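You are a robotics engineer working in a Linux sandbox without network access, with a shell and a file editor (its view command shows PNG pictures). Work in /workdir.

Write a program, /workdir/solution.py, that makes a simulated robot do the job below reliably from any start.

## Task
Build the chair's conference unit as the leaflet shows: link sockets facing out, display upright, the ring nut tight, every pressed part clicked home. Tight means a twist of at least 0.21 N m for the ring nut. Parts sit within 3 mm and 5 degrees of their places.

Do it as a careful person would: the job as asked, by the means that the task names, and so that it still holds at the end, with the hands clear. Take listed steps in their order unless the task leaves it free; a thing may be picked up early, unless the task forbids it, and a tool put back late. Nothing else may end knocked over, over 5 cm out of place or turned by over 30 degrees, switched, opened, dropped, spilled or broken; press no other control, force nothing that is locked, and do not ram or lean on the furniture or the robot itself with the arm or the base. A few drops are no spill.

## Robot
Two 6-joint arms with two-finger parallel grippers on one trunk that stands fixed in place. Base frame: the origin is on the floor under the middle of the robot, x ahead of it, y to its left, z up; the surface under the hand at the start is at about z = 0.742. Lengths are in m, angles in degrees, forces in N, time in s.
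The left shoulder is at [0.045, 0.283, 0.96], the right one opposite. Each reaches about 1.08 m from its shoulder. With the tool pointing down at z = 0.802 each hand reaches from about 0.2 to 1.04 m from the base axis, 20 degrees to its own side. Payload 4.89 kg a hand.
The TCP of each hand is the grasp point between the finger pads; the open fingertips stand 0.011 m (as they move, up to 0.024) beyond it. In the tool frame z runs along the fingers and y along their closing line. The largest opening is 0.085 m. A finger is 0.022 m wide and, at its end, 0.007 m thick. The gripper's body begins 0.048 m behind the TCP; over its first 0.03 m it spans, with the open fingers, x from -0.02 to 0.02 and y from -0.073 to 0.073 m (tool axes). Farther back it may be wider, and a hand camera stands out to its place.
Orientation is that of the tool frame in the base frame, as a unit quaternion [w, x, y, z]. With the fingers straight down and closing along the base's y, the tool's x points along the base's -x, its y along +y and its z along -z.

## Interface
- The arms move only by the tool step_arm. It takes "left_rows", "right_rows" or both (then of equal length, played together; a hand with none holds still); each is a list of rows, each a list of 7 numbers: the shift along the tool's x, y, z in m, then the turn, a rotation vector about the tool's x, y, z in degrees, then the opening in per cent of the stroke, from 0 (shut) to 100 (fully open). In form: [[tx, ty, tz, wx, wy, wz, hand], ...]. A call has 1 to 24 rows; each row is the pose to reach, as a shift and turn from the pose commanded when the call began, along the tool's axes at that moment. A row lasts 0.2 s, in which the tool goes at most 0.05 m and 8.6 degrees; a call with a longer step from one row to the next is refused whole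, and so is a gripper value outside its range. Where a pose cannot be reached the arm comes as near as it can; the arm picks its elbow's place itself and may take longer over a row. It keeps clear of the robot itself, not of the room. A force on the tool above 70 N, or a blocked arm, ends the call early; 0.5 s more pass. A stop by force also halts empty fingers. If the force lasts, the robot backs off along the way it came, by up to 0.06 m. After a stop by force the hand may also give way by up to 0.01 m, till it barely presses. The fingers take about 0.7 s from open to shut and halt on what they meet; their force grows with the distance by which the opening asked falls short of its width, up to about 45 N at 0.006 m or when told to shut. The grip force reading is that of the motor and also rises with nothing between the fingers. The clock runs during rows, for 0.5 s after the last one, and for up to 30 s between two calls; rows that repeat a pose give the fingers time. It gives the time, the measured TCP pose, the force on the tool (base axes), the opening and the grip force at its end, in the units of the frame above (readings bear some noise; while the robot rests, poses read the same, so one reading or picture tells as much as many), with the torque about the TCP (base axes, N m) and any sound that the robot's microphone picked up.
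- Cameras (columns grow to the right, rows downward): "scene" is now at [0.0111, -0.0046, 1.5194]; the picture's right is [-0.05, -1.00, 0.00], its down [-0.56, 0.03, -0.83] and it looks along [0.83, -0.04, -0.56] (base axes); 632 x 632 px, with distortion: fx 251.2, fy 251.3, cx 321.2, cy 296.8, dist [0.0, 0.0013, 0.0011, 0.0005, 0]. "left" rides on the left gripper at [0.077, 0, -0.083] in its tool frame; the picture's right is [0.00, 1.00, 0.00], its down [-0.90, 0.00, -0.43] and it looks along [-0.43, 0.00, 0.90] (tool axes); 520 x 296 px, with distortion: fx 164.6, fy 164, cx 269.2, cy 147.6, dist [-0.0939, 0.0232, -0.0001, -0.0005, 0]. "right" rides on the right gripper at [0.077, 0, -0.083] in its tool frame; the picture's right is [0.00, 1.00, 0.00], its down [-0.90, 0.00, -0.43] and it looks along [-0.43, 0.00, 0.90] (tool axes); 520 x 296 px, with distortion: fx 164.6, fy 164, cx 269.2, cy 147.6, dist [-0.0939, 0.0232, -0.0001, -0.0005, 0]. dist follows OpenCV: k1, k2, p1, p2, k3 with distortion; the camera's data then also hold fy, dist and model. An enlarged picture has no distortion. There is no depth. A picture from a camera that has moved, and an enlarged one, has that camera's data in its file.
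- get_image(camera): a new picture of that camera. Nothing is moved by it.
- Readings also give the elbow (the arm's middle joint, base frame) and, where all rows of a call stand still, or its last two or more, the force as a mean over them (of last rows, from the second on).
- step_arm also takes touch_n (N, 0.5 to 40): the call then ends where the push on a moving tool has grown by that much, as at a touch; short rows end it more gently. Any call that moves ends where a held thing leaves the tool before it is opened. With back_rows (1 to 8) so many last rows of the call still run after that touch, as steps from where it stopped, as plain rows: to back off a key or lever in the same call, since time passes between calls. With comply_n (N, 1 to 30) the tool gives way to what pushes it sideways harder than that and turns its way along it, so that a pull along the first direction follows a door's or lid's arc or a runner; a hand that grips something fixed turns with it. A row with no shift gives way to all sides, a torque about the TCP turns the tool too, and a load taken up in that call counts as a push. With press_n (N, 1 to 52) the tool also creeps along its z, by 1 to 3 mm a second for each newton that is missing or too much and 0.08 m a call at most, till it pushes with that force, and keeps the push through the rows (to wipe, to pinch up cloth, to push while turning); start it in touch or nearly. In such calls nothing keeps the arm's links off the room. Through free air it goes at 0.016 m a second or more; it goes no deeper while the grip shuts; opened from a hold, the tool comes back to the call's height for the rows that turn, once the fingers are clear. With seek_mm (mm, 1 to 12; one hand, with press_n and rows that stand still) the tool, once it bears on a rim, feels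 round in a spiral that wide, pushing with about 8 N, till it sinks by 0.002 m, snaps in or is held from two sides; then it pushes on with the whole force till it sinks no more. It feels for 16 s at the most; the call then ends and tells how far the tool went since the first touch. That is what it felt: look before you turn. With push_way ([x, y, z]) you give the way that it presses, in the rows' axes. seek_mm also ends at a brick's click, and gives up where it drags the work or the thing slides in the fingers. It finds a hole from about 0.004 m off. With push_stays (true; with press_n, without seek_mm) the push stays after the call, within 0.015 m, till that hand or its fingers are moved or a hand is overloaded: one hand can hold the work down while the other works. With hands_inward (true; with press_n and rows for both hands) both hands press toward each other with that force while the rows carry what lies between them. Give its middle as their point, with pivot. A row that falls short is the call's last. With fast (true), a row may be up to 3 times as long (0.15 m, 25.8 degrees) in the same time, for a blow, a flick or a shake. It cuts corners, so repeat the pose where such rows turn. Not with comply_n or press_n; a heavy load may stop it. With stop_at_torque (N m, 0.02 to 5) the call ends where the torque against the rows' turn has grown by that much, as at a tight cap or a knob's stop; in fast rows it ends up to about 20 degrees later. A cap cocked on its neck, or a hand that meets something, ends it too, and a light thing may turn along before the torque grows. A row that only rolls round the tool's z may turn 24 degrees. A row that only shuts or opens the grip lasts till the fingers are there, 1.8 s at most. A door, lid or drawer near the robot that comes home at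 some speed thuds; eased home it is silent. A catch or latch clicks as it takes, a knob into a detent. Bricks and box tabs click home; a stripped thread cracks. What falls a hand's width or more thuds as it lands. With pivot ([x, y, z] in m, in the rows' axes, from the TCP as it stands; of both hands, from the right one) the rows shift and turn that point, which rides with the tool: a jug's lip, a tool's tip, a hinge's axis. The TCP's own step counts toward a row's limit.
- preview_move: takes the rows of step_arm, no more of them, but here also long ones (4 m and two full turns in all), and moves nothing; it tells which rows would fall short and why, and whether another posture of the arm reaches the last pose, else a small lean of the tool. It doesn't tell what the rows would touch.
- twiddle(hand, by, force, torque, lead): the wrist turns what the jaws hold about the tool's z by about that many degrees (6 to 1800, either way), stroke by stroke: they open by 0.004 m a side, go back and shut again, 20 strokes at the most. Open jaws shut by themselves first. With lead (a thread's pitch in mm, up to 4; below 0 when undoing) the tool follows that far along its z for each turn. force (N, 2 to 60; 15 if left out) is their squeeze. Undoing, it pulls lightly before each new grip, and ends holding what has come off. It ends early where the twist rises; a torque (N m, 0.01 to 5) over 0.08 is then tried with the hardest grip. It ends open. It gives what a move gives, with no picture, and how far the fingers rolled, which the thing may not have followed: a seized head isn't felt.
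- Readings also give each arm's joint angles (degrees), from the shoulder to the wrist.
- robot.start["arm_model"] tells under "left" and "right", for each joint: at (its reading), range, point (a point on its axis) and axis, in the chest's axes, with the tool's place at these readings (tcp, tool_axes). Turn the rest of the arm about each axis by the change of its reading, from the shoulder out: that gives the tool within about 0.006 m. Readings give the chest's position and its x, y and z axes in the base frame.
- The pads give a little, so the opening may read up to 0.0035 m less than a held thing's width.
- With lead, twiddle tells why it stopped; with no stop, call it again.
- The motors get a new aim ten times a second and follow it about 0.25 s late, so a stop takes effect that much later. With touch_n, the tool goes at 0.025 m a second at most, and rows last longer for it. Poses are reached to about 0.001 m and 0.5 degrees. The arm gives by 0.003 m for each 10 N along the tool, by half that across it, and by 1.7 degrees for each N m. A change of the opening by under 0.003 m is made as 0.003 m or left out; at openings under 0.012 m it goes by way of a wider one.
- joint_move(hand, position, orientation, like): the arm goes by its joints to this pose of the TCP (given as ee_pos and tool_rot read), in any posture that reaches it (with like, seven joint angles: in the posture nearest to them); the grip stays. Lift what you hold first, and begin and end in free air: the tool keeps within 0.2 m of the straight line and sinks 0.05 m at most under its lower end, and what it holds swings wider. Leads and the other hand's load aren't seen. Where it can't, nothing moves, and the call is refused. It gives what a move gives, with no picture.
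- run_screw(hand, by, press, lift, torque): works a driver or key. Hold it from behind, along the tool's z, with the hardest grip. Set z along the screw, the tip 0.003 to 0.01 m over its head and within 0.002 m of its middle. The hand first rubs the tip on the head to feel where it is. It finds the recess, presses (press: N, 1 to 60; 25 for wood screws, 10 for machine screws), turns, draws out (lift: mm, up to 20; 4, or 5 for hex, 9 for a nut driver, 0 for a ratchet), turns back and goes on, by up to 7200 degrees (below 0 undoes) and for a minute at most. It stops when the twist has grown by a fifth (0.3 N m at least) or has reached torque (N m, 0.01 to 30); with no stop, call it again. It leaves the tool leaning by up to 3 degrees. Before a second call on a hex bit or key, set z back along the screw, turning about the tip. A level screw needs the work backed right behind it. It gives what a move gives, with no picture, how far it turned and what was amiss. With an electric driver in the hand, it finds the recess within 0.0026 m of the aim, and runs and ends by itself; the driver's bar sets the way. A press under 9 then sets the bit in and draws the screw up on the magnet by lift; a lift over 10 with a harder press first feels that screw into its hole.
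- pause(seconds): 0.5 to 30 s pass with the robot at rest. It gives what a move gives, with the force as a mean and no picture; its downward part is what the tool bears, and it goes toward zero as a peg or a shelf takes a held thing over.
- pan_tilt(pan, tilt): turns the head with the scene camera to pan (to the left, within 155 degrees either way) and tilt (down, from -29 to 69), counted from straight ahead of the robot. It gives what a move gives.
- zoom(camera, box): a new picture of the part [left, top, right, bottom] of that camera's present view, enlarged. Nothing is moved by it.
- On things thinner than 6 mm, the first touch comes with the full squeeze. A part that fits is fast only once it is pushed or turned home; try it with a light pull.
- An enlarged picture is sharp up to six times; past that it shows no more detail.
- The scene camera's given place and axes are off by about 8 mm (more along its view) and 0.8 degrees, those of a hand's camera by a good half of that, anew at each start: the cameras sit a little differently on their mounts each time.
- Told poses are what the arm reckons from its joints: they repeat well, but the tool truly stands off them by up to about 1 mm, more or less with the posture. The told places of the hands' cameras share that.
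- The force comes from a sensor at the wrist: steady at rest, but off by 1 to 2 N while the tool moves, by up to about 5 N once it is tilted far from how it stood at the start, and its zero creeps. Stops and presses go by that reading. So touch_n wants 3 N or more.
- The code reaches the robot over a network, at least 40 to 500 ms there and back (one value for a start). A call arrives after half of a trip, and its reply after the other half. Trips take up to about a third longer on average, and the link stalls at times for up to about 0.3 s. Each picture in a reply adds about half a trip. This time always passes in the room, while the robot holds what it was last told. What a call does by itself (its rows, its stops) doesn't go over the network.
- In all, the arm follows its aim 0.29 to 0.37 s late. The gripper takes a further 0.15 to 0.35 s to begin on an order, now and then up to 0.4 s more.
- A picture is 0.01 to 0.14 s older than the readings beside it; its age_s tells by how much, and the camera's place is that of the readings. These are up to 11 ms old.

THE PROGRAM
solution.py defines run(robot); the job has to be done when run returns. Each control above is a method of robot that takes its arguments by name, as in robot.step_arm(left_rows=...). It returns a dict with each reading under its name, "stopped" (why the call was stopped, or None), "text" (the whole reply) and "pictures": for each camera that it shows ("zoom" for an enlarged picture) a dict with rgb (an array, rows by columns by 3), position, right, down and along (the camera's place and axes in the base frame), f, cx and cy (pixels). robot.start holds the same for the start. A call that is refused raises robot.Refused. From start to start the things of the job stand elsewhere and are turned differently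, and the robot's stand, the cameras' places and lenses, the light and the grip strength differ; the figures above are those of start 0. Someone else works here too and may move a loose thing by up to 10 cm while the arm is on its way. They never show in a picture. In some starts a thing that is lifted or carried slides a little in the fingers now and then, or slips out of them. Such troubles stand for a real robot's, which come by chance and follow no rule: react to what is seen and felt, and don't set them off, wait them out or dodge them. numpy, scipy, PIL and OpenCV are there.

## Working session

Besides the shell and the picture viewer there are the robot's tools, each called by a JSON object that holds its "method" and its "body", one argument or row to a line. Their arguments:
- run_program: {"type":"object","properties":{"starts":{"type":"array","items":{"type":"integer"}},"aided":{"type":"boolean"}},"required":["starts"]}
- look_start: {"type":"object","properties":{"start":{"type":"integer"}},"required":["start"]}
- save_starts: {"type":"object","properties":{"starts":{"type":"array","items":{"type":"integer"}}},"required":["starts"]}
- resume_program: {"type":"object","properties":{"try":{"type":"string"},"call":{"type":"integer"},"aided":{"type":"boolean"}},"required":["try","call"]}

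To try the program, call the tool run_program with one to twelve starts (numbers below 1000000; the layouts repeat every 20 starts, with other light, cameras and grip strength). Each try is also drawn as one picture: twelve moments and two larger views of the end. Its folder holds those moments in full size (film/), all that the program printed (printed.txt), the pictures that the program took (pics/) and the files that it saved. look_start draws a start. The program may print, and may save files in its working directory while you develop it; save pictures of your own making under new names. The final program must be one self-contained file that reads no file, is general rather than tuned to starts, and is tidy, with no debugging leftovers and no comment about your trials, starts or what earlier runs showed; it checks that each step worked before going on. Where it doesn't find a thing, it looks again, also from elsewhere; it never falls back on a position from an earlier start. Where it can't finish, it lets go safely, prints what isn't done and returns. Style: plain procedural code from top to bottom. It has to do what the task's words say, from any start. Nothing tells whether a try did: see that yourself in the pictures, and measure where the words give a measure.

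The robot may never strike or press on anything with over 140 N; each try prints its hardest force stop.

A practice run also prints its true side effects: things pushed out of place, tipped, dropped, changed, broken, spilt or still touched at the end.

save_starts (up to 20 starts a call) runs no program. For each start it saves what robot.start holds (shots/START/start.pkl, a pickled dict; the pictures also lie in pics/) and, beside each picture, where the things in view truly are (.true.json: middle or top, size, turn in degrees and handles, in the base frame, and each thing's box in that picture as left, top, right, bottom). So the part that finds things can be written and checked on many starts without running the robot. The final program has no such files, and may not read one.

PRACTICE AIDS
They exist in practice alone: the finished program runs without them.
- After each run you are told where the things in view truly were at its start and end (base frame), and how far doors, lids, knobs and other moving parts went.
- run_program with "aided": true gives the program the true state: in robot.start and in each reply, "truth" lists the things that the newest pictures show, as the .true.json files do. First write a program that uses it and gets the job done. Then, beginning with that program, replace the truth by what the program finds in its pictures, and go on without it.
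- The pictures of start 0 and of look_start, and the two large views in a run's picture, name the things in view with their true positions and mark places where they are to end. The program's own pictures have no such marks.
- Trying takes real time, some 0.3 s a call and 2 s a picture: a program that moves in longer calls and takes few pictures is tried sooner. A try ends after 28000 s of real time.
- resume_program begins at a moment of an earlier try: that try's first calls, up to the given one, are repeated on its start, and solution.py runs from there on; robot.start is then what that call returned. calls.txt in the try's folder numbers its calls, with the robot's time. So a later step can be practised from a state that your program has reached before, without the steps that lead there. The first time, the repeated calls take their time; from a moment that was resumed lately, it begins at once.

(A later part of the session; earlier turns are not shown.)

```bash
cd /workdir && cat src/h_plan* src/h_seek* src/j_main*
```

```text
# ---------------------------------------------------------------- choosing hand and grasp

# Where a part is held: x, y, the fingertips' height, and its width for each way that the hand may face.
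GRASPS = {
    "driver": (0, 0, 12, {0: 45}),
    "ballast": (0, 0, 7.5, {0: 48, 90: 26}),
    "socket": (0, 0, 7.5, {0: 22, 180: 22}),
    "board": (0, 21, 12.6, {0: 28, 180: 28}),
    "display": (0, 0, 3, {0: 76, 90: 42, -90: 42}),
    "cover": (-17.5, 14, 7, {0: 36.5, 180: 36.5}),
    "grille": (0, 0, 5.5, {0: 54.5}),
    "nut": (0, 0, 1.5, {0: 29.5}),
    "knob": (0, 0, 2, {0: 20}),
    "red key": (0, 0, 1.5, {0: 44, 90: 18}),
    "blue key": (0, 0, 1.5, {0: 24, 90: 18}),
    "orange key": (0, 0, 1.5, {0: 17}),
    "yellow key": (0, 0, 1.5, {0: 17}),
    "green key": (0, 0, 1.5, {0: 17}),
    "gooseneck": (0, 0, 18, {0: 20.3}),
    "foam": (0, 0, 12, {0: 26}),
}
# How much wider than a part the fingers open: at the least, and where there is room.
LEAST_PLAY, FULL_PLAY = 5, 12


def grasp_pose(name, facing, pitch):
    """The tool's pose in a part's frame; a leaning hand is set so that its pads still cover the part's middle."""
    x, y, low, widths = GRASPS[kind(name)]
    sine, cosine = np.sin(np.radians(pitch)), np.cos(np.radians(pitch))
    ahead = {"socket": -1.5, "cover": np.interp(pitch, [10, 20, 40], [0, 6, 9.5]),
             "gooseneck": 9.5 - 11 * cosine}.get(kind(name), 11 * sine)
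    return (shift(x, y) @ turn(z=facing) @ shift(0, ahead, low + 11 * sine) @ pointing(90, pitch)
            @ shift(z=-tip_length(widths[facing])))


def usual_grasps(name):
    """The ways to hold a part that stands as it should: the tool's pose in its frame, its width there, and a price."""
    return [(grasp_pose(name, facing, pitch), width, (pitch / 20) ** 2 + 2 * (facing != 0))
            for facing, width in GRASPS[kind(name)][3].items()
            for pitch in (range(40, 61, 5) if name == "gooseneck" else range(0, 46, 5))]


def odd_grasps(name, start, end):
    """The ways to hold a fallen part across its middle that keep the fingertips off the table at both of its poses."""
    points, found = hull_points(SHAPES[kind(name)]), []
    for side in (turn(), turn(z=180), turn(z=90), turn(z=-90), turn(y=90), turn(y=-90)):
        along = points @ side[:3, 0]
        width = np.ptp(along)
        middle = (points[along < along.min() + 0.6].mean(axis=0) + points[along > along.max() - 0.6].mean(axis=0)) / 2
        corners = [(x, y, 0) for x in (-11, 11) for y in (-width / 2 - 8, width / 2 + 8)]
        for pitch in range(0, 360, 5):
            axes = shift(*middle) @ side @ pointing(90, pitch)
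            leans = np.array([180 - lean_of(pose @ axes) for pose in (start, end)])
            if leans.max() > 62 or max(abs((pose @ axes)[2, 1]) for pose in (start, end)) > 0.35:
                continue
            for depth, aside in [(depth, aside) for depth in range(8, -2, -1) for aside in (0, 2, -2, 4, -4, 6, -6)]:
                tips = axes @ shift(aside, 0, depth)
                if depth + abs(aside) < 11 and min(carry(pose @ tips, corners)[:, 2].min() for pose in (start, end)) > state["table"] + 1.4:
                    found.append((tips @ shift(z=-tip_length(width)), width, 0.5 * (8 - depth) + ((leans / 45) ** 2).sum()))
                    break
    return found


def cloud(solids):
    """Points all over the solids' skins."""
    found = []
    for solid in solids:
        corners = hull_points([solid])
        axes = [np.linspace(a, b, int(np.clip((b - a) / 3, 3, 30))) for a, b in zip(corners.min(axis=0), corners.max(axis=0))]
        points = np.vstack([np.stack(np.meshgrid(*axes), axis=-1).reshape(-1, 3)]
                           + [rim(piece["z"][-1], piece["shapes"][-1])[:, :3] for piece in (solid, *solid["holes"])])
        found.append(points[np.abs(depth_in(solid, points) - 3.4) < 3.6])
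    return np.vstack(found)


def obstacles(but):
    return np.vstack([carry(pose, cloud(solids)) for solids, pose in scenery(but)])


def clearance(hand, pose, opening, points):
    """How far hand and wrist stay from the points, and all of them but the fingertips from the table."""
    solids = [slab(-300, -110, disc(0, 0, 110))] + gripper_solids(opening)
    near = local(pose, points)
    near = near[(np.abs(near - [20, 0, -135]) < [90, 100, 170]).all(axis=1)]
    room = [-depth_in(solid, near).max(initial=-10) for solid in solids]
    joints = np.array([*wrist_joints(hand, pose), state["shoulder"][hand]])
    tall = points[points[:, 2] > joints[:, 2].min() - 75]
    for a, b in zip(joints, joints[1:]):
        share = np.clip((tall - a) @ (b - a) / ((b - a) @ (b - a)), 0, 1)
        room.append(np.linalg.norm(tall - a - share[:, None] * (b - a), axis=1).min(initial=75) - 65)
    return min(*room, carry(pose, hull_points(solids[:3]))[:, 2].min() - state["table"] - 5)


def alike(name, pose):
    """The poses in which a part looks the same."""
    spins = (0,) if abs(pose[2, 2]) < 0.96 else range(0, 360, 15) if name in ANY_WAY else (0, 180) if name in TWO_WAY else (0,)
    return [pose @ turn(z=spin) for spin in spins]


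def holds(name, grasps, poses, wanted=6.0):
    """For each hand and grasp that can hold the part at one of the poses: a cost, and the best pose. wanted is room in mm."""
    points, found = obstacles(name), {}
    for hand in HANDS:
        for number, (grasp, width, price) in enumerate(grasps):
            price += (hand != state["hand"]) + 2 * state["tried"].count((name, hand, number))
            costs, best = [price + strain(hand, shift(z=32) @ pose @ grasp) for pose in poses], np.inf
            for i in np.argsort(costs)[:40]:
                if costs[i] >= best:
                    break
                room = clearance(hand, poses[i] @ grasp, min(width + LEAST_PLAY, STROKE), points)
                cost = costs[i] + 1.5 * max(0, wanted - room) ** 2 / wanted
                if room > 0.3 and cost < best:
                    best, found[hand, number] = cost, (cost, poses[i])
    return found


def holds_at_seat(name):
    """The cover is let go a little above its seat, since one finger reaches through its window."""
    return holds(name, usual_grasps(name), alike(name, seat_of(name) @ shift(z=3.5 * (name == "cover"))), 2.5)


def best_way(grasps, starts, ends):
    """The cheapest hold that serves at both ends, with the part's two poses; else None."""
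    ways = [{"hand": hand, "number": number, "grasp": grasps[number][0], "width": grasps[number][1],
             "cost": cost + ends[hand, number][0], "start": pose, "end": ends[hand, number][1]}
            for (hand, number), (cost, pose) in starts.items() if (hand, number) in ends]
    return min(ways, key=lambda way: way["cost"], default=None)


def free_spots(name, pose):
    """Poses of a part on bare mat, tilted like the given one, at places that both arms reach most easily."""
    solids, view = SHAPES[kind(name)], state["overview"]
    radius = np.linalg.norm(hull_points(solids) - middle_of(solids), axis=1).max() + 30
    patch = np.vstack([rim(0, disc(0, 0, 2 * r))[:, :3] for r in np.arange(5, radius, 8)])
    bare = [np.array([x, y]) for x in range(480, 900, 15) for y in range(-360, 600, 15)
            if pixel_values(coloured(view, "mat"), project(view, carry(upright(x, y, 0), patch))).mean() > 0.985]
    places = []
    for place in sorted(bare, key=lambda place: max(np.linalg.norm(state["shoulder"][hand][:2] - place) for hand in HANDS)):
        if len(places) < 10 and all(np.linalg.norm(place - other) > 70 for other in places):
            places.append(place)
    yaws = (0,) if name in ROUND and not fallen(name, pose) else range(0, 360, 30)
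    return [laid_at(name, turn(z=yaw) @ pose, place) for place in places for yaw in yaws]


def righted(name, pose):
    """The pose in which a fallen part is let go so that it tips onto its foot, or from its head onto its side."""
    if lean_of(pose) > 135:
        axis, angle = unit_vector(-pose[:3, 0] * [1, 1, 0]), 90
    else:
        axis, angle = unit_vector(np.cross(pose[:3, 2], UP)), lean_of(pose)
    points = carry(turn(*(angle * axis)) @ pose, hull_points(SHAPES[kind(name)]))
    steady = np.degrees(np.arctan2(np.ptp(points @ np.cross(UP, axis)), np.ptp(points[:, 2])))
    return grounded(name, turn(*(max(angle - 0.4 * steady, 0) * axis)) @ pose)


def next_way(name):
    """The part's next step, and whether it ends in the seat.

    A fallen part is turned up on the mat. Where no one grasp serves for a step, the part goes to a free spot first.
    """
    pose = state["where"][name]
    if fallen(name, pose):
        goal = righted(name, pose)
        grasps, level_grasps = odd_grasps(name, pose, goal), odd_grasps(name, pose, pose)
        ends = holds(name, grasps, free_spots(name, goal))
    else:
        grasps = level_grasps = usual_grasps(name)
        ends = holds_at_seat(name)
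    way = best_way(grasps, holds(name, grasps, alike(name, pose)), ends)
    if way:
        return way, not fallen(name, pose)
    starts, detours = holds(name, level_grasps, alike(name, pose)), []
    for spot in free_spots(name, pose) if starts and ends else ():
        onward = len(detours) < 12 and best_way(grasps, holds(name, grasps, alike(name, spot)), ends)
        way = onward and best_way(level_grasps, starts, holds(name, level_grasps, alike(name, spot)))
        if way:
            detours.append(dict(way, cost=way["cost"] + 2 * onward["cost"]))
    if not detours:
        raise Trouble(f"no hand can take the {name} to its seat")
    return min(detours, key=lambda way: way["cost"]), False


# ---------------------------------------------------------------- seeking a part that is lost or has fallen

def nearer_hand(place):
    return min(HANDS, key=lambda hand: np.linalg.norm(place - state["shoulder"][hand]) + 60 * (hand != state["hand"]))


def look_from(hand, pose, place, margin):
    """A picture of a place, taken with the open hand at that pose; None where there is no room for the hand."""
    if clearance(hand, pose, STROKE, obstacles(None)) < 8:
        return None
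    use(hand)
    rise(hand)
    state["opening"][hand] = STROKE
    travel(hand, pose)
    return snap(hand, place[None], margin)


def lie_of(name, place, views):
    """The pose that explains most edges in close pictures of a part near a place, of all the ways it can lie; and its share."""
    solids, options = SHAPES[kind(name)], []
    spacing = np.clip(200 / np.ptp(hull_points(solids), axis=0).max(), 3, 10)
    for rest in [flip @ rest for rest in [resting(name)] + tumbles(name) for flip in (turn(), turn(z=180))]:
        pose, _ = settle_on_table(name, laid_at(name, rest, place), views, 16, 2, np.arange(0, 180, spacing))
        pose, _ = settle_on_table(name, pose, views, 3, 0.7, spacing * np.arange(-1, 1.1, 0.25))
        pose, _ = fit(solids, pose, views, [2, 2, 0.3, 0.5, 0.5, 3], (4, 3, 2, 2))
        share = np.mean([fit(solids, pose, [view], [0.6, 0.6, 0.3, 0.2, 0.2, 0.3])[1] for view in views])
        options.append(((share - 0.5) * sum(len(visible_edges(solids, pose, view)[0]) for view in views), pose, share))
    log("lies", [(round(lean_of(pose)), round(float(share), 2), round(merit)) for merit, pose, share in sorted(options, key=lambda o: -o[0])[:4]])  #dbg
    return max(options, key=lambda option: option[0])[1:]


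def inspect(name, place):
    """Looks at a place from three sides; if the part lies there, whichever way up, notes its pose and says so."""
    hand, views = nearer_hand(place), []
    size = np.ptp(hull_points(SHAPES[kind(name)]), axis=0).max()
    for heading in azimuth_to(hand, place) + np.array([-75, 0, 75]):
        view = look_from(hand, viewpoint(hand, place, heading, 20, 150 + size / 2), place, size / 2 + 25)
        if view:
            view["screens"] += scenery(name)
            views.append(view)
    if not views:
        return False
    pose, share = lie_of(name, place, views)
    log("INSPECT", name, place, lean_of(pose), share, [(t["centre"], t.get("tilt")) for t in trues(name)]); [overlay(v, [(SHAPES[kind(name)], pose)], "ins%d%s" % (k, name)) for k, v in enumerate(views)]  #dbg
    if share > 0.5:
        state["where"][name] = pose
    return share > 0.5


def strays_near(name, place, height):
    """Places where a hand sees something like the part, from that high over a point of the table."""
    hand = nearer_hand(place)
    view = look_from(hand, viewpoint(hand, place, azimuth_to(hand, place), 0, height), place, 0.7 * height)
    if view is None:
        return []
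    hide_known(view, name)
    return strays(view, name)[:2]


def likely_places(name):
    """Where a part may lie: at and around its last place, where the head sees something, and all over the mat."""
    if name in state["where"]:
        place = carry(state["where"].pop(name), middle_of(SHAPES[kind(name)]))
        yield place
        yield from strays_near(name, place, 220)
    yield from strays(state["overview"], name)[:3]
    for offset in [(x, y, 0) for x in (60, -200) for y in (0, -300, 300)]:
        yield from strays_near(name, state["where"]["shell"][:3, 3] + offset, 300)


def seek(name):
    if not any(inspect(name, place) for place in likely_places(name)):
        raise Trouble(f"the {name} was not found")


# ---------------------------------------------------------------- the job

def build_in(name):
    """Takes a part from the table to its seat."""
    if name not in state["where"] or kind(name) in state["doubted"]:
        seek(name)
    for _ in range(8):
        way, to_seat = next_way(name)
        take_up(name, way, to_seat)
        if to_seat:
            break
        lay_down(way["end"])
        if fallen(name, way["start"]):
            seek(name)
    else:
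        raise Trouble(f"the {name} cannot be set upright")
    insert(way["end"])
    leave_in_seat()
    del state["where"][name]
    state["built"].append(name)


def free_hand():
    """After a step has gone wrong: puts back what the hand still holds, and takes the hand up."""
    hand, load = state["hand"], state["load"]
    call("pause", seconds=1.5)
    state["aim"][hand] = tool(hand)
    if load and holds_something(hand) and (tool(hand) @ load["held"])[2, 3] > state["where"][load["name"]][2, 3] + 5:
        lay_down(state["where"][load["name"]])
    elif load and holds_something(hand):
        let_go()
    state["load"] = None
    rise(hand)


def persist(step, *arguments):
    """Runs a step; where it goes wrong, frees the hand, looks at the table anew and runs it again."""
    for tries in range(6):
        try:
            if tries:
                free_hand()
            if tries and step is not get_bearings:
                look_again()
            return step(*arguments)
        except (Trouble, state["robot"].Refused) as trouble:
            reason = str(trouble)
            state["doubted"].update(map(kind, arguments))
            print("Trouble:", reason[:100]); log("TROUBLE", reason); photo()  #dbg
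    raise Trouble(reason)


def run(robot):
    start = robot.start
    state.update(robot=robot, last=dict(start), lens=start["pictures"], table=742.0, heights={}, where={}, built=[], tried=[], slides=[], doubted=set(),
                 hand="left", load=None, clicked=False, opening=dict.fromkeys(HANDS, STROKE),
                 shoulder={hand: 1000 * np.add(start["chest position"], start["arm_model"][hand]["point"][0]) for hand in HANDS})
    state["aim"] = {hand: tool(hand) for hand in HANDS}
    to_do = list(SEATS)
    try:
        call("pan_tilt", pan=5, tilt=41)
        persist(get_bearings)
        for name in SEATS:
            persist(build_in, name)
            if name in PRESSED and not state["clicked"]:
                persist(press_home, name)
            if name == "nut":
                persist(tighten)
            to_do.remove(name)
            dump()  #dbg
        print("The conference unit is built.")
    except Trouble as trouble:
        print(f"Stopped, because {trouble}. Not done: {', '.join(to_do)}.")
    try:
        free_hand()
        for hand in HANDS:
            park(hand)
    except (Trouble, robot.Refused) as trouble:
        print(f"The hands could not be taken clear: {trouble}.")
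    final_report()  #dbg
```

```bash
cd /workdir && cat src/i_hand*
```

```text
# ---------------------------------------------------------------- taking, setting and pressing

# Heights above its seat at which a part may first touch, and below which it has found its way in.
DEPTHS = {
    "driver": (9, 3), "ballast": (6, 2.5), "socket": (7, 3), "board": (7, 2.2), "display": (7, 4), "cover": (7, 4),
    "grille": (6, 3.7), "nut": (11, 8.5), "knob": (8, 4.5), "red key": (6, 2.5), "blue key": (6, 2.5), "orange key": (6, 2.5),
    "yellow key": (6, 2.5), "green key": (6, 2.5), "gooseneck": (12, 6), "foam": (29, 10),
}
PRESSED = ("display", "grille", "knob", "red key", "blue key", "orange key", "yellow key", "green key", "gooseneck", "foam")


def look_closely(name, hand, grasp, pose):
    """The pose of a part on the table, as the hand sees it on its way there."""
    if name == "gooseneck":
        travel(hand, viewpoint(hand, carry(pose, [0, 0, 40]), heading_of(pose @ grasp), -15, 190))
    else:
        travel(hand, shift(*(20 * (pose @ grasp)[:2, 0]), 110 if name == "cover" else 75) @ pose @ grasp)
    view = snap(hand, carry(pose, hull_points(SHAPES[kind(name)])), 18)
    view["screens"].append((unit_solids(), state["where"]["shell"]))
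    seen, share = settle_on_table(name, pose, [view], 13, 0.8, np.arange(-6, 7, 1.5))
    log("seen", between(pose, seen), share, true_off(name, seen)); overlay(view, [(SHAPES[kind(name)], seen)], "take" + name)  #dbg
    if share < (0.42 if kind(name) in state["doubted"] else 0.66):
        raise Trouble(f"the {name} is not where it was seen")
    return seen


def take_up(name, way, to_seat):
    """Grips a loose part and lifts it."""
    hand, grasp, width, pose = way["hand"], way["grasp"], way["width"], way["start"]
    log("TAKE", name, hand, way["number"], round(180 - lean_of(pose @ grasp)), round(180 - lean_of(way["end"] @ grasp)), way["cost"])  #dbg
    state["tried"].append((name, hand, way["number"]))
    use(hand)
    rise(hand)
    room = clearance(hand, pose @ grasp, min(width + LEAST_PLAY, STROKE), obstacles(name))
    state["opening"][hand] = min(width + np.clip(1.4 * room + 1.5, LEAST_PLAY, FULL_PLAY), STROKE)
    if fallen(name, pose):
        travel(hand, shift(z=60) @ pose @ grasp)
    else:
        pose = look_closely(name, hand, grasp, grounded(name, pose))
    state["where"][name] = pose
    arrive(hand, drawn_in(hand, shift(z=60) @ pose @ grasp), shift(z=28) @ pose @ grasp, pace=25)
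    move(hand, pose @ grasp, pace=5, settle=2, touch_n=10)
    if np.abs(between(pose @ grasp, tool(hand))).max() > 2.5:
        state["aim"][hand] = tool(hand)
        raise Trouble(f"the {hand} arm fell short")
    for opening in (22, 22) if name == "foam" else (0,):
        grip(hand, opening + (width - 26) * (name == "foam"))
    state["load"] = {"name": name, "hand": hand, "width": width, "held": np.linalg.inv(tool(hand)) @ pose}
    log("shut", gap(hand), state["last"][hand + "_grip_force"], between(pose @ grasp, tool(hand)))  #dbg
    if to_seat:
        measure_load()
    check_grip()
    rise(hand)
    check_grip()


def holds_something(hand):
    return gap(hand) > 3 and state["last"][hand + "_grip_force"] > 1


def check_grip():
    name, hand, width = (state["load"][key] for key in ("name", "hand", "width"))
    if not (holds_something(hand) and -3.6 < gap(hand) - width + 3 * (name == "foam") < 2):
        log("grip", gap(hand), state["last"][hand + "_grip_force"])  #dbg
        raise Trouble(f"the {name} is not rightly in the fingers")


def measure_load():
    """Measures how the part sits in the fingers, but for its distance, which a picture tells poorly.

    A part that has slid since the picture before has to be put down and gripped anew.
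    """
    check_grip()
    load = state["load"]
    name, hand = load["name"], load["hand"]
    solids = SHAPES[name][:2] if name == "gooseneck" else SHAPES[kind(name)]
    if name == "foam":
        solids = [dict(solid, shapes=solid["shapes"] * [1, 1, gap(hand) / 26, 1, gap(hand) / 26]) for solid in solids]
    before = tool(hand) @ load.get("seen", load["held"])
    view = snap(hand, carry(before, hull_points(solids)), 12)
    start = before if "seen" in load else sweep(solids, before, [view], (2.5, 2.5, 0), 0.5)
    pose, share = fit(solids, start, [view], [2, 2, 2, 1.5, 1.5, 0 if name in ROUND else 1], (10, 6, 4, 3, 2, 2))
    middle = carry(pose, middle_of(solids))
    ray = unit_vector(middle - eye(view)[:3, 3])
    slide = np.linalg.norm(np.cross(middle - carry(before, middle_of(solids)), ray))
    swing = abs(between(before, pose)[3:] @ before[:3, :3].T @ tool(hand)[:3, 1])
    log("in hand" if "seen" in load else "gripped", between(before, pose), share, "slide", slide, swing, true_off(name, tool(hand) @ load["held"])); overlay(view, [(solids, pose)], ("hand" if "seen" in load else "grip") + name)  #dbg
    slid = "seen" in load and (slide > 1.3 or swing > 2.2 or share < load["share"] - 0.22)
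    if share < 0.36 or slid and state["slides"].count(name) < 2:
        state["slides"].append(name)
        raise Trouble(f"the {name} has slid in the fingers")
    farther = (middle - carry(tool(hand) @ load["held"], middle_of(solids))) @ ray
    load.update(seen=np.linalg.inv(tool(hand)) @ pose, share=share, held=np.linalg.inv(tool(hand)) @ shift(*(-farther * ray)) @ pose)


def holding_at(pose):
    """The tool's pose that puts the held part at the given one."""
    return pose @ np.linalg.inv(state["load"]["held"])


def push(hand, goal, limit):
    """Lowers the tool to the goal in short steps, giving way to side forces, until a click or the limit in N.

    Gives the height that is left.
    """
    for _ in range(30):
        felt, off = force(hand) - state["tare"], (tool(hand) - goal)[:3, 3]
        log("  push", off, felt, (state["aim"][hand] - tool(hand))[:3, 3])  #dbg
        if state["clicked"] or felt[2] > limit or off[2] < -2.5:
            break
        sideways = 0.25 * felt[:2] if np.linalg.norm(felt) > 2.5 else np.clip(-0.3 * off[:2], -0.2, 0.2)
        move(hand, shift(*sideways, -np.clip(0.4 * (limit + 3 - felt[2]), 1, 4)) @ state["aim"][hand], settle=1)
    return off[2]


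def let_go():
    """Takes the load off the part, opens the fingers a little and draws them away."""
    load, hand = state["load"], state["load"]["hand"]
    state["load"] = None
    move(hand, tool(hand), pace=10)
    grip(hand, min(max(load["width"], gap(hand)) + LEAST_PLAY, STROKE))
    back_off(hand, load["name"])


def back_off(hand, name):
    here = state["aim"][hand]
    if name == "gooseneck":
        arrive(hand, here @ shift(z=-80), pace=20)
    else:
        arrive(hand, shift(z=25) @ here, drawn_in(hand, shift(z=60) @ here), pace=15)


def lay_down(pose):
    """Sets the held part on the table."""
    name, hand = state["load"]["name"], state["load"]["hand"]
    travel(hand, shift(z=70) @ holding_at(pose))
    arrive(hand, shift(z=30) @ holding_at(pose), pace=15)
    state["clicked"] = False
    push(hand, holding_at(pose), 3)
    state["where"][name] = pose
    let_go()


def head_offset(hand):
    """How far the microphone's head stands off its nominal place."""
    solids, nominal = SHAPES["gooseneck"][3:], seat_of("gooseneck")
    view = snap(hand, carry(nominal, hull_points(solids)), 12)
    pose, share = fit(solids, sweep(solids, nominal, [view], (6, 6, 0), 0.5), [view], [3, 3, 0.3, 0, 0, 0])
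    log("head", between(nominal, pose), share); overlay(view, [(solids, pose)], "head")  #dbg
    return (pose - nominal)[:3, 3] * (share > 0.4)


def insert(end):
    """Sets the held part into its seat, turned as in the given pose; where it bears on a rim, it tries all round."""
    name, hand = state["load"]["name"], state["load"]["hand"]
    touch, inside = DEPTHS[kind(name)]
    spin = np.linalg.inv(seat_of(name)) @ end
    off_wall = -2 * (kind(name) == "socket")
    for radius in (0.8, 1.6):
        travel(hand, holding_at(seat_of(name) @ shift(0, off_wall, max(touch + 20, 70 - SEATS[name][2])) @ spin))
        measure_load()
        measure_unit(hand, [(SHAPES[kind(name)], tool(hand) @ state["load"]["held"])])
        goal = holding_at(seat_of(name) @ spin)
        if name == "foam":
            goal = shift(*head_offset(hand)) @ goal
        arrive(hand, drawn_in(hand, shift(*(off_wall * end[:2, 1]), touch + 16) @ goal), pace=15)
        state["clicked"], height = False, touch + 1
        for offset in [0, *(radius * np.exp(1j * np.radians([0, 180, 60, 240, 120, 300])))]:
            spot = shift(offset.real, offset.imag) @ goal
            move(hand, shift(z=height + 1.5) @ spot, pace=5, settle=2, **({} if offset else {"touch_n": 12}))
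            height = push(hand, spot, 10)
            log("peck", offset, height, true_seat(name, hand))  #dbg
            if height < inside + 2 and name in PRESSED:
                height = push(hand, spot, 32)
            if height < inside or state["clicked"]:
                return
    raise Trouble(f"the {name} does not go into its seat")


def leave_in_seat():
    """Lets go of a part that has been set in. Unless it has clicked it is looked at, and held again where it sits wrongly."""
    load = state["load"]
    name, hand, seated = load["name"], load["hand"], tool(load["hand"])
    if name in PRESSED and not state["clicked"]:
        move(hand, seated, pace=10, settle=2)
        if name != "foam" and not sits_right(hand, name, DEPTHS[name][1] + 3):
            raise Trouble(f"the {name} does not sit right")
    let_go()
    if name not in PRESSED:
        measure_unit(hand, [(SHAPES[kind(name)], seat_of(name))])
        if not sits_right(hand, name, 8.5 if name == "nut" else 2.8):
            move(hand, shift(z=25) @ seated, seated, pace=5, settle=2, touch_n=10)
            grip(hand, 0)
            state["load"] = load
            raise Trouble(f"the {name} does not sit right")


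def best_hold(name):
    """The hand, and the tool's pose, that best hold a part in its seat."""
    ends = holds_at_seat(name)
    if not ends:
        raise Trouble(f"no hand reaches the seat of the {name}")
    way = best_way(usual_grasps(name), ends, ends)
    return way["hand"], way["end"] @ way["grasp"]


def press_home(name):
    """Presses a part that stands in its seat until it clicks: with the shut fingertips, the plug by its cone."""
    hand, grasp = best_hold(name)
    grasp = np.linalg.inv(seat_of(name)) @ grasp
    use(hand)
    rise(hand)
    state["clicked"] = False
    if name == "gooseneck":
        state["opening"][hand] = 40
        travel(hand, seat_of(name) @ shift(z=30) @ grasp @ shift(z=-80))
        measure_unit(hand)
        goal = seat_of(name) @ shift(z=30) @ grasp
        arrive(hand, goal, pace=15)
        grip(hand, 0)
        push(hand, shift(z=-10) @ goal, 55)
        move(hand, tool(hand), pace=10)
        grip(hand, 40)
    else:
        grasp[:3, 3] = 0, 0, SHAPES[name][-1]["z"][-1]
        grasp = grasp @ shift(-11 * (lean_of(grasp) < 178), 0, -tip_length(0))
        state["opening"][hand] = 0
        travel(hand, seat_of(name) @ shift(z=30) @ grasp)
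        measure_unit(hand)
        goal = seat_of(name) @ grasp
        arrive(hand, shift(z=8) @ goal, pace=15)
        push(hand, goal, 55)
    back_off(hand, name)
    if not state["clicked"]:
        raise Trouble(f"the {name} did not click home")


# ---------------------------------------------------------------- the ring nut

def nut_stroke():
    """The hand, its grasp, and the angles between which it can swing round the nut clockwise."""
    axis, spins = seat_of("nut") @ shift(z=0.5), np.arange(150, -151, -10)
    points, options = obstacles(None), []
    for hand in HANDS:
        for pitch in range(0, 41, 5):
            grasp = grasp_pose("nut", 0, pitch)
            poses = [axis @ turn(z=spin) @ grasp for spin in spins]
            marks = "".join("+" if strain(hand, pose) < 2.5 and clearance(hand, pose, 40, points) > 2 else " " for pose in poses)
            longest = max(marks.split(), key=len, default="")
            usable = spins[marks.find(longest):][:len(longest)][max(0, len(longest) - 13) // 2:][:13]
            if len(usable) > 4:
                options.append((len(usable) - pitch / 5 + 2 * (hand == state["hand"]), hand, grasp, usable[0], usable[-1]))
    if not options:
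        raise Trouble("no hand can turn the nut")
    return max(options, key=lambda option: option[0])[1:]


def nut_torque(hand):
    """The torque on the tool about the nut's axis."""
    lever = (tool(hand) - seat_of("nut"))[:3, 3] / 1000
    return state["last"][hand + "_wrist_torque"][2] + np.cross(lever, force(hand))[2]


def tighten():
    """Runs the nut down with a light grip, stroke by stroke, then draws it tight in small steps with a firm one."""
    hand, grasp, first, last = nut_stroke()
    log("NUT", hand, first, last, 180 - lean_of(grasp))  #dbg

    def swung(spins, height):
        return [seat_of("nut") @ turn(z=spin) @ shift(z=height) @ grasp for spin in spins]

    use(hand)
    rise(hand)
    state["opening"][hand] = 40
    travel(hand, *swung([(first + last) / 2], 40))
    measure_unit(hand)
    move(hand, *swung(np.linspace((first + last) / 2, first, 9), 25))
    move(hand, *swung([first], 0), pace=5, settle=2, touch_n=10)
    run_down, snug = 0, False
    while run_down < 2200:
        zero = nut_torque(hand)
        if snug:
            grip(hand, 0)
            torques = [0]
            for spin in np.arange(first - 2.5, first - 40.1, -2.5):
                if max(torques) < 0.33 and (len(torques) < 8 or max(torques) > 0.12):
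                    move(hand, *swung([spin], 0), settle=2)
                    torques.append(nut_torque(hand) - zero)
            log("firm", np.array(torques), true_nut(hand))  #dbg
            run_down, snug = run_down + 40, False
        else:
            grip(hand, 27)
            spins = np.arange(first - 7.5, last - 0.1, -7.5)
            snug = play(hand, swung([*spins, spins[-1]], 0), stop_at_torque=0.14)["stopped"] or run_down > 1400
            run_down, torques = run_down + first - last, [0]
            log("stroke", run_down, nut_torque(hand) - zero, force(hand) - state["tare"], gap(hand), state["last"][hand + "_grip_force"], true_nut(hand))  #dbg
        move(hand, tool(hand))
        grip(hand, 40)
        if max(torques) > 0.27:
            back_off(hand, "nut")
            return
        now = yaw_of(np.linalg.inv(seat_of("nut")) @ tool(hand) @ np.linalg.inv(grasp))
        arrive(hand, *swung(np.linspace(now, first, int((first - now) / 7.5) + 2)[1:], 0))
    back_off(hand, "nut")
    raise Trouble("the nut does not get tight")
```

```bash
cd /workdir && cat dev/mk.sh; ls dev; cat dev/dbg*.py | head -120; cat dev/res.py dev/r1.py dev/off.py; ls runs | tail -12; ls runs/020_start63 | head -50
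```

```text
#!/bin/bash
# mk.sh [extra files]: debug build;  mk.sh final: clean build
cd /workdir
if [ "$1" = final ]; then cat src/[a-z]_*.py | grep -v '#dbg$' > solution.py
else cat src/[a-z]_*.py dev/dbg.py "$@" > solution.py; fi
python3 -m py_compile solution.py && wc -l solution.py && (python3 -m pyflakes solution.py 2>/dev/null | head -20)
base0.py
bias.py
clicks.py
crop.py
dbg.py
ds.py
e1.py
ed.py
geo.py
held.py
ik_test.py
lay.py
mk.sh
mont.py
mounts.pkl
off.py
plans20.pkl
plans30.pkl
r1.py
r2.py
reachall.py
rect.py
res.py
shellfit.pkl
show.py
stats.py
t1.py
t10.py
t11.py
t12.py
t13.py
t14.py
t15.py
t16.py
t17.py
t18.py
t19.py
t2.py
t20.py
t21.py
t22.py
t23.py
t24.py
t25.py
t3.py
t4.py
t5.py
t6.py
t7.py
t8.py
t9.py
tr.sh
where.pkl
x1.py
x2.py
x3.py
x4.py
x5.py
x_common.py
x_ops.py


# ---------------------------------------------------------------- debug only
import pickle, time, os
np.set_printoptions(precision=2, suppress=True, linewidth=250)
TN = {"unit shell": "shell", "steel ballast": "ballast", "main board": "board", "link socket block": "socket", "loudspeaker driver": "driver",
      "top cover": "cover", "display module": "display", "ring nut": "nut", "speaker grille": "grille", "green vote key": "green key",
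      "yellow vote key": "yellow key", "orange vote key": "orange key", "blue priority key": "blue key", "red talk key": "red key", "volume knob": "knob",
      "short gooseneck": "gooseneck", "foam windshield": "foam"}
DBG = {"calls": 0, "n": 0}
_call = call
def call(control, **arguments):
    DBG["calls"] += 1
    reply = _call(control, **arguments)
    if reply["stopped"] and "left the tool" in reply["stopped"]:
        h = state["hand"]; log("SLIP", tool(h)[:3, 3], reply["stopped"], gap(h)); print("SLIP", state["load"] and state["load"]["name"], tool(h)[:3, 3])
    return reply
def log(*a):
    with open("log.txt", "a") as f:
        f.write("%4d %6.1f " % (DBG["calls"], state["last"]["time_s"]) + " ".join("%.2f" % x if isinstance(x, float) else "%.1f%+.1fj" % (x.real, x.imag) if isinstance(x, complex) else str(x) for x in a) + "\n")
def trues(name):
    return [t for t in state["last"].get("truth", []) if TN.get(t["name"]) == kind(name)]
def true_off(name, pose):
    """true centre minus modelled centre in the part's axes, and yaw"""
    c = carry(pose, hull_points(SHAPES[kind(name)])); l = hull_points(SHAPES[kind(name)]); mid = carry(pose, (l.min(axis=0) + l.max(axis=0)) / 2)
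    ts = sorted(trues(name), key=lambda t: np.linalg.norm(1000 * np.array(t["centre"]) - mid))
    if not ts: return "T-"
    t = ts[0]; d = 1000 * np.array(t["centre"]) - mid; d[2] = 1000 * t["foot_top_z"][0] - c[:, 2].min()
    return "T%s top %.1f yaw %.0f" % (np.round(d @ pose[:3, :3], 1), 1000 * t["foot_top_z"][1] - c[:, 2].max(), 0 if name in ANY_WAY else (t["yaw"] - yaw_of(pose) + 180) % 360 - 180)
def true_seat(name, hand=None):
    if hand: return ""
    return true_off(name, seat_of(name))
def true_nut(hand):
    if "truth" not in state["last"] or not os.path.exists("/workdir/dev/NUT"): return ""
    call("zoom", camera=hand, box=[220, 120, 320, 176])
    return [(t["foot_top_z"][0], t["yaw"]) for t in trues("nut")]
def keep(view, items, tag):
    v = {k: view[k] for k in ("camera", "told", "tool", "f", "centre", "screens")}
    v["png"] = cv2.imencode(".png", view["rgb"])[1]; v["open_png"] = cv2.imencode(".png", view["open"])[1]
    pickle.dump((v, items, {k: state[k] for k in ("mount", "table", "where", "built", "load", "shoulder", "hand")}, state["last"].get("truth")), open("v_%s.pkl" % tag, "wb"))
def overlay(view, items, tag):
    DBG["n"] += 1
    keep(view, items, "%04d_%s" % (DBG["calls"], tag.replace(" ", "")))
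def log_things(view):
    missing = [n for n in list(SEATS) + ["leaflet"] if n not in state["where"] and n not in state["built"]]
    log("THINGS missing", missing, {n: (int(p[0, 3]), int(p[1, 3]), int(yaw_of(p))) for n, p in state["where"].items()}, state.pop("dbg", None))
    if missing: print("missing", missing)
    overlay(view, [(SHAPES[kind(n)], p) for n, p in state["where"].items()], "things")
def photo():
    h = state["hand"]
    p = call("zoom", camera=h, box=[110, 20, 430, 202])["pictures"]["zoom"]
    overlay(view_of(h, p), [], "trouble")
    log("TRUTH", [(TN.get(t["name"]), t["centre"], t["foot_top_z"], t["yaw"]) for t in state["last"].get("truth", []) if t["name"] in TN])
def dump():
    pickle.dump({k: v for k, v in state.items() if k not in ("robot", "last", "overview", "lens")}, open("state_%04d.pkl" % DBG["calls"], "wb"))
def final_report():
    print("t=%.0f calls=%d cpu=%.0f" % (state["last"]["time_s"], DBG["calls"], time.process_time()))


# ---------------------------------------------------------------- resume (debug only)
def restore(robot, path):
    state.update(pickle.load(open(path, "rb")))
    lens = pickle.load(open(os.path.dirname(path) + "/lens.pkl", "rb")) if os.path.exists(os.path.dirname(path) + "/lens.pkl") else None
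    state.update(robot=robot, last=dict(robot.start))
    if lens is None:
        lens = {c: robot.get_image(camera=c)["pictures"][c] for c in ("left", "right", "scene")}
    state["lens"] = lens
    call("pause", seconds=0.5)
def run(robot):
    restore(robot, "/workdir/runs/015_start45/state_0461.pkl")
    global call
    c0 = call
    def call(control, **a):
        r = c0(control, **a)
        if control == "step_arm":
            log("TEXT", [l for l in r["text"].splitlines() if not l.startswith(("left_", "chest", "head", "right_ft", "right_wrist", "right_grip", "right_tool"))])
        return r
    way = way_to_seat("gooseneck")
    take_up("gooseneck", *way[:4])
    travel("right", holding_at(way[4] @ shift(z=32)))
# offline helpers
import json, pickle, glob, sys
exec(''.join(open(n).read() for n in sorted(glob.glob('/workdir/src/[a-z]_*.py'))))
np.set_printoptions(precision=2, suppress=True, linewidth=200)
def loadview(path, camera):
    j = json.load(open(path.replace('.png', '.json')))
    j['rgb'] = cv2.imread(path)[:, :, ::-1].copy()
    return mkview(j, camera)
def mkview(j, camera): return view_of(camera, j)
def log(*a): pass
def draw(view, ptsets, k=2, flip=True):
    im = cv2.resize(view['rgb'], None, fx=k, fy=k, interpolation=cv2.INTER_CUBIC)
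    for pts, col in zip(ptsets, ((0, 255, 0), (255, 0, 255), (255, 255, 0), (255, 0, 0)) * 9):
        for u, v in project(view, pts):
            if abs(u) < 5000 and abs(v) < 5000: cv2.circle(im, (int((u * k + (k - 1) / 2) * 16), int((v * k + (k - 1) / 2) * 16)), 16, col, -1, cv2.LINE_AA, 4)
    return im[::-1, ::-1, ::-1] if flip else im[:, :, ::-1]
def sheet(ims, cols, path='/workdir/pics/m.png'):
    h, w = max(i.shape[0] for i in ims), max(i.shape[1] for i in ims)
    W = np.zeros((h * ((len(ims) + cols - 1) // cols), w * cols, 3), np.uint8)
    for n, i in enumerate(ims): W[h * (n // cols):h * (n // cols) + i.shape[0], w * (n % cols):w * (n % cols) + i.shape[1]] = i
    cv2.imwrite(path, W)
def survey():
    P = pickle.load(open('/workdir/runs/005_start0/pics.pkl', 'rb'))
    state.update(pickle.load(open('/workdir/runs/006_start0/state_222.pkl', 'rb')))
    return P
def levels_fit(solids, pose, views, slack, reach=(4, 3, 2, 2), give=0.7):
    """per level dz and dr"""
    import copy
    solids = copy.deepcopy(solids)
    pieces = [(p, i) for s in solids for p in (s, *s['holes']) for i in range(len(p['z']))]
    total = np.zeros(6 + 3 * len(pieces) + 3 * len(views))
    for rc in reach:
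        R, D, C = [], [], []
        for vi, v in enumerate(views):
            pts, tan = visible_edges(solids, pose, v)
            if len(pts) < 5: continue
            pix, nrm, bp, bc = linearise(v, pose, pts, tan)
            d, c = nearest_edges(v, pix, nrm, rc)
            row = np.einsum('ni,nij->nj', nrm, bp)
            ex = np.zeros((len(pts), 3 * len(pieces)))
            for k, (p, i) in enumerate(pieces):
                o = outside(p, pts)
                on = (np.abs(o) < 0.05) & (pts[:, 2] >= p['z'][0] - .01) & (pts[:, 2] <= p['z'][-1] + .01)
                w = np.interp(pts[:, 2], p['z'], np.eye(len(p['z']))[i]) * on
                n = np.c_[(outside(p, pts + [.01, 0, 0]) - o) / .01, (outside(p, pts + [0, .01, 0]) - o) / .01]
                sh = p['shapes'][i]; rnd = max(sh[2], sh[3]) < 2 * sh[4] + .01
                ex[:, 3 * k] = w * row[:, 2]
                if rnd: ex[:, 3 * k + 1] = w * (n * row[:, :2]).sum(1) / 2
                else:
                    ex[:, 3 * k + 1] = w * np.sign(pts[:, 0] - sh[0]) * row[:, 0] / 2; ex[:, 3 * k + 2] = w * np.sign(pts[:, 1] - sh[1]) * row[:, 1] / 2
            ev = np.zeros((len(pts), 3 * len(views))); ev[:, 3 * vi:3 * vi + 3] = np.einsum('ni,nij->nj', nrm, bc)[:, :3]
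            R.append(np.c_[row, ex, ev]); D.append(d); C.append(c)
        R, D, C = np.vstack(R), np.concatenate(D), np.concatenate(C)
        ch = robust_step(R, D, C, rc, total, np.r_[np.maximum(slack, 1e-4), np.full(3 * len(pieces), give), np.full(3 * len(views), 1.5)])
        for vi, v in enumerate(views): v['told'] = v['told'] @ shift(*ch[6 + 3 * len(pieces) + 3 * vi:][:3])
        total += ch; pose = pose @ twist(ch[:6])
        for k, (p, i) in enumerate(pieces):
            sh = p['shapes'][i]; rnd = max(sh[2], sh[3]) < 2 * sh[4] + .01
            dz, a, b = ch[6 + 3 * k:9 + 3 * k]; p['z'][i] += dz
            sh += [0, 0, a, a, a / 2] if rnd else [0, 0, a, b, 0]
    last = None
    for k, (p, i) in enumerate(pieces):
        if p is not last: print('\n   ', p['shapes'][0, :2], end=' ')
        last = p
        print('(%.1f: %.1f %.1f n%d)' % (p['z'][i], *p['shapes'][i, 2:4], ((np.abs(R[:, 7 + 3 * k]) + np.abs(R[:, 8 + 3 * k]) > 0) & (np.abs(D) < 1.2)).sum()), end=' ')
    print('\n    share', np.mean((np.abs(D) < 1.2) & (C > 0)), pose[:3, 3], yaw_of(pose))
    return solids, pose
def show(solids, pose, views, k=1.2, gamma=0.7):
    return [draw(dict(v, rgb=(255 * (v['rgb'] / 255.) ** gamma).astype(np.uint8)), [carry(pose, visible_edges(solids, pose, v)[0])], k, v['camera'] != 'scene') for v in views]

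def overlay(*a): pass
def kept(path):
    v, items, st, truth = pickle.load(open(path, 'rb')); state.update(st)
    v['rgb'] = cv2.imdecode(v['png'], -1); v['open'] = cv2.imdecode(v['open_png'], -1); v['smooth'] = cv2.GaussianBlur(v['rgb'].astype(np.float32), (0, 0), 0.7)
    v['edges'] = {}
    return v, items, truth
019_start78
019_start79
019_start80
019_start82
020_start63
020_start68
020_start70
020_start71
020_start72
020_start76
020_start80
020_start86
calls.txt
film
film.png
log.txt
pics
printed.txt
solution.py
state_0070.pkl
state_0093.pkl
state_0116.pkl
state_0139.pkl
v_0013_trace.pkl
v_0015_cal.pkl
v_0017_cal.pkl
v_0020_cal.pkl
v_0023_cal.pkl
v_0026_cal.pkl
v_0035_trace.pkl
v_0038_trace.pkl
v_0040_cal.pkl
v_0042_cal.pkl
v_0044_cal.pkl
v_0046_cal.pkl
v_0048_cal.pkl
v_0048_things.pkl
v_0050_takedriver.pkl
v_0054_gripdriver.pkl
v_0057_handdriver.pkl
v_0058_unit.pkl
v_0069_unit.pkl
v_0070_seateddriver.pkl
v_0073_takeballast.pkl
v_0077_gripballast.pkl
v_0080_handballast.pkl
v_0081_unit.pkl
v_0092_unit.pkl
v_0093_seatedballast.pkl
v_0096_takesocket1.pkl
v_0100_gripsocket1.pkl
v_0103_handsocket1.pkl
v_0104_unit.pkl
v_0115_unit.pkl
v_0116_seatedsocket1.pkl
v_0119_takesocket2.pkl
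v_0123_gripsocket2.pkl
v_0126_handsocket2.pkl
v_0127_unit.pkl
v_0138_unit.pkl
v_0139_seatedsocket2.pkl
v_0144_takeboard.pkl
```

```bash
cd /workdir && cat dev/tr.sh; M=3 bash dev/tr.sh 7 runs/020_start80 runs/020_start72 runs/020_start76 runs/020_start63 | cut -c1-260
```

```text
#!/bin/bash
# context of troubles: tr.sh N dirs
n=$1; shift
for d in "$@"; do echo "== $d"; grep -v "  push\|TRUTH\|THINGS\| SLIP " $d/log.txt | sed 's/the commanded pose.*//; s/stopped in row/row/' | cut -c1-190 | grep -B$n -m${M:-3} "TROUBLE"; done
== runs/020_start80
  53  105.5 cal [ 0.05 -0.4   0.46  0.35 -0.15 -0.05] 0.85 1207
  53  105.5 CAL right [ 0.25  0.58  0.89 -0.1   0.26 -0.02] [855.64  20.05 743.39] -115.57
  53  105.5 TAKE driver right 4 20 20 3.10
  55  113.1 seen [ 1.71  2.    0.    0.    0.   -0.  ] 0.85 T[-0.8 -0.8 -1.4] top -1.9 yaw 0
  58  120.6 shut 45.60 50.80 [-0.56  0.28 -0.45 -0.11  0.08  0.02]
  59  120.6 gripped [-0.45 -0.85  0.8   0.02 -0.36  0.  ] 0.78 slide 0.57 0.02 T[-0.8 -0.8 -1.4] top -1.9 yaw 0
  62  126.2 in hand [-0.17 -1.88 -1.93  0.56  0.26 -0.  ] 0.78 slide 2.76 0.56 T[-0.9 -0.9 -5.1] top -5.7 yaw 0
  62  126.2 TROUBLE the driver has slid in the fingers
--
 119  230.1 unit [ 0.04  0.23 -0.05  0.    0.01  0.04] 0.81
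 120  230.1 SEATED driver [ 0.34 -0.44  1.23  0.23  0.28  0.  ] 0.89 T[-0.1 -1.  -1.3] top -1.8 yaw 0
 120  230.1 TAKE ballast right 4 20 20 3.77
 123  235.3 seen [ 0.99  1.21 -0.   -0.   -0.   -0.46] 0.83 T[-0.2 -0.3 -1.4] top -1.4 yaw 0
 126  243.0 shut 48.10 50.40 [ 0.17  0.   -0.34 -0.12  0.08 -0.15]
 127  243.0 gripped [-0.2   0.07 -0.14  0.48 -0.02  0.04] 0.64 slide 0.24 0.48 T[-1.2 -0.  -1.4] top -1.4 yaw 0
 128  244.8 !  row 4 (right hand): the held thing left the tool; 
 128  244.8 TROUBLE the right arm was stopped: row 4 (right hand): the held thing left the tool; 
--
 250  461.0 peck 0 5.62 
 254  466.1 ! heard: snap None
 257  471.6 TAKE cover left 2 10 10 1.93
 260  476.6 seen [ 0.48 -1.44  0.   -0.   -0.    0.08] 0.94 T[-0.7 -0.5 -5.4] top 1.1 yaw -0
 263  484.7 shut 36.70 48.70 [-0.39 -0.36 -0.33  0.2  -0.13 -0.02]
 264  484.7 gripped [ 0.47 -0.62  0.68 -0.13 -0.12  1.61] 0.95 slide 0.58 0.13 T[ 0.4 -1.4 -5.4] top 1.1 yaw 2
 265  486.7 !  row 5 (left hand): the held thing left the tool; 
 265  486.7 TROUBLE the left arm was stopped: row 5 (left hand): the held thing left the tool; 
== runs/020_start72
 233  467.1 unit [ 0.04  0.56  0.02 -0.03  0.01  0.01] 0.75
 240  479.4 peck 0 0.25 
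 244  485.0 unit [ 0.1   0.16 -0.17 -0.01  0.03  0.06] 0.79
 245  485.0 SEATED board [-0.01 -0.19  0.43 -0.19 -0.21  0.33] 0.93 T[ 0.4 -0.9  0.9] top 1.4 yaw 1
 245  485.0 TAKE display left 3 15 15 1.13
 247  490.3 seen [ 0.97  2.51  0.    0.   -0.   -0.33] 0.97 T[ 0.3 -1.3  0.3] top 0.2 yaw 0
 249  495.8 !  row 8 (left hand): the force on the tool changed by as much as was asked; 
 249  495.8 TROUBLE the left arm was stopped: row 8 (left hand): the force on the tool changed by as much as was asked; 
--
 283  590.8 peck 0 4.88 
 287  596.3 ! heard: snap None
 290  602.1 TAKE cover left 3 15 15 2.63
 293  607.1 seen [ 1.66  1.17  0.   -0.   -0.   -0.3 ] 0.96 T[-0.1 -0.9 -4.7] top 1.8 yaw -0
 296  616.0 shut 35.50 43.70 [-0.68 -0.27 -0.66  0.03  0.15  0.14]
 297  616.0 gripped [-0.3  -0.28  0.58 -0.13  0.03  0.1 ] 0.98 slide 0.32 0.13 T[-0.1 -0.9 -4.7] top 1.8 yaw -0
 300  622.2 in hand [-0.81 -1.45 -2.93  4.03  0.1   0.34] 0.92 slide 3.84 4.03 T[  0.1  -3.4 -11.9] top 3.3 yaw 0
 300  622.2 TROUBLE the cover has slid in the fingers
== runs/020_start76
 196  381.4 unit [-0.11 -0.27  0.03 -0.02  0.02  0.11] 0.76
 197  381.4 SEATED board [-0.18  0.4   0.46 -0.16 -0.36  0.2 ] 0.87 T[ 0.6  0.2 -0.2] top 0.3 yaw 0
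 197  381.4 TAKE display left 3 15 15 1.58
 199  386.8 seen [ 1.48 -1.17  0.    0.   -0.    0.35] 0.93 T[ 0.2 -0.9 -0.5] top -0.5 yaw 0
 202  395.2 shut 76.20 44.80 [-0.29  0.09 -0.48 -0.26  0.05 -0.01]
 203  395.2 gripped [-0.41  0.19  0.19  0.39  0.05  0.03] 0.89 slide 0.47 0.39 T[ 0.2 -0.9 -0.5] top -0.5 yaw 0
 204  397.6 !  row 4 (left hand): the held thing left the tool; 
 204  397.6 TROUBLE the left arm was stopped: row 4 (left hand): the held thing left the tool; 
--
 236  490.9 peck 0 5.20 
 239  495.2 ! heard: snap None
 242  501.1 TAKE cover left 5 25 25 4.40
 244  505.1 seen [ 1.01 -1.27  0.   -0.   -0.    0.38] 0.93 T[ 0.4 -0.2 -5.5] top 1.0 yaw -0
 247  513.4 shut 33.90 46.00 [-0.46 -0.45 -0.79  0.08 -0.1   0.01]
 248  513.4 gripped [-0.78 -0.13  0.59 -0.2   0.11 -0.02] 0.90 slide 0.82 0.20 T[-0.6 -0.3 -5.5] top 1.0 yaw -0
 251  519.8 in hand [-0.14  0.27 -1.39  4.38  0.14 -0.08] 0.89 slide 1.57 4.38 T[ -0.1  -0.7 -13.3] top 5.8 yaw 0
 251  519.8 TROUBLE the cover has slid in the fingers
--
 342  712.0 unit [-0.06  0.05 -0.02 -0.02  0.01 -0.01] 0.84
 352  727.9 ! heard: snap None
 353  730.6 TAKE nut right 0 0 0 0.10
 355  734.0 seen [-0.36  1.66  0.    0.    0.    0.  ] 0.80 T[ 0.5 -0.3  0.4] top 0.4 yaw 0
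 358  742.3 shut 30.10 45.60 [-0.03 -0.01  0.06 -0.11  0.    0.11]
 359  742.3 gripped [-0.34 -0.33  0.51 -0.6   0.37  0.  ] 0.75 slide 0.30 0.60 T[ 0.5 -0.3  0.4] top 0.4 yaw 0
 361  746.7 !  row 7 (right hand): the held thing left the tool; 
 361  746.7 TROUBLE the right arm was stopped: row 7 (right hand): the held thing left the tool; 
== runs/020_start63
 138  219.7 unit [ 0.11  0.   -0.22  0.02  0.02  0.01] 0.86
 139  219.7 SEATED socket 2 [-0.39 -0.56  0.83 -0.5  -0.45  0.02] 0.89 T[ 0.1 -0.2 -0. ] top 0.6 yaw 0
 139  219.7 TAKE board left 2 10 10 2.53
 144  232.8 seen [-0.23  0.82 -0.   -0.    0.    0.15] 0.95 T[ 0.3  0.  -1.3] top -0.6 yaw -1
 147  239.5 shut 28.10 44.60 [-0.16  0.19  0.21  0.09 -0.13  0.11]
 148  239.5 gripped [-0.2   0.12  0.13  0.23  0.15  0.13] 0.89 slide 0.23 0.23 T[ 0.3  0.  -1.3] top -0.6 yaw -1
 150  243.4 !  row 7 (left hand): the held thing left the tool; 
 150  243.4 TROUBLE the left arm was stopped: row 7 (left hand): the held thing left the tool; 
--
 167  276.8 strays [(0.4, [1156.0, -596.0, 752.0])]
 173  289.5 lies [(0, 0.3, -253), (0, 0.3, -260)]
 173  289.5 INSPECT board [1156.49 -596.29  752.04] 0.15 0.30 [([0.816, 0.096, 0.784], 10)]
 176  320.2 strays []
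 178  324.2 strays []
 181  333.8 strays []
 184  342.3 strays []
 184  342.3 TROUBLE the board was not found
--
 200  372.2 strays [(0.31, [1156.0, -595.0, 752.0])]
 206  385.0 lies [(0, 0.28, -282), (0, 0.27, -291)]
 206  385.0 INSPECT board [1155.93 -594.87  752.04] 0.11 0.28 [([0.816, 0.096, 0.784], 10)]
 209  413.8 strays []
 211  417.8 strays []
 214  427.4 strays []
 217  436.0 strays []
 217  436.0 TROUBLE the board was not found
```

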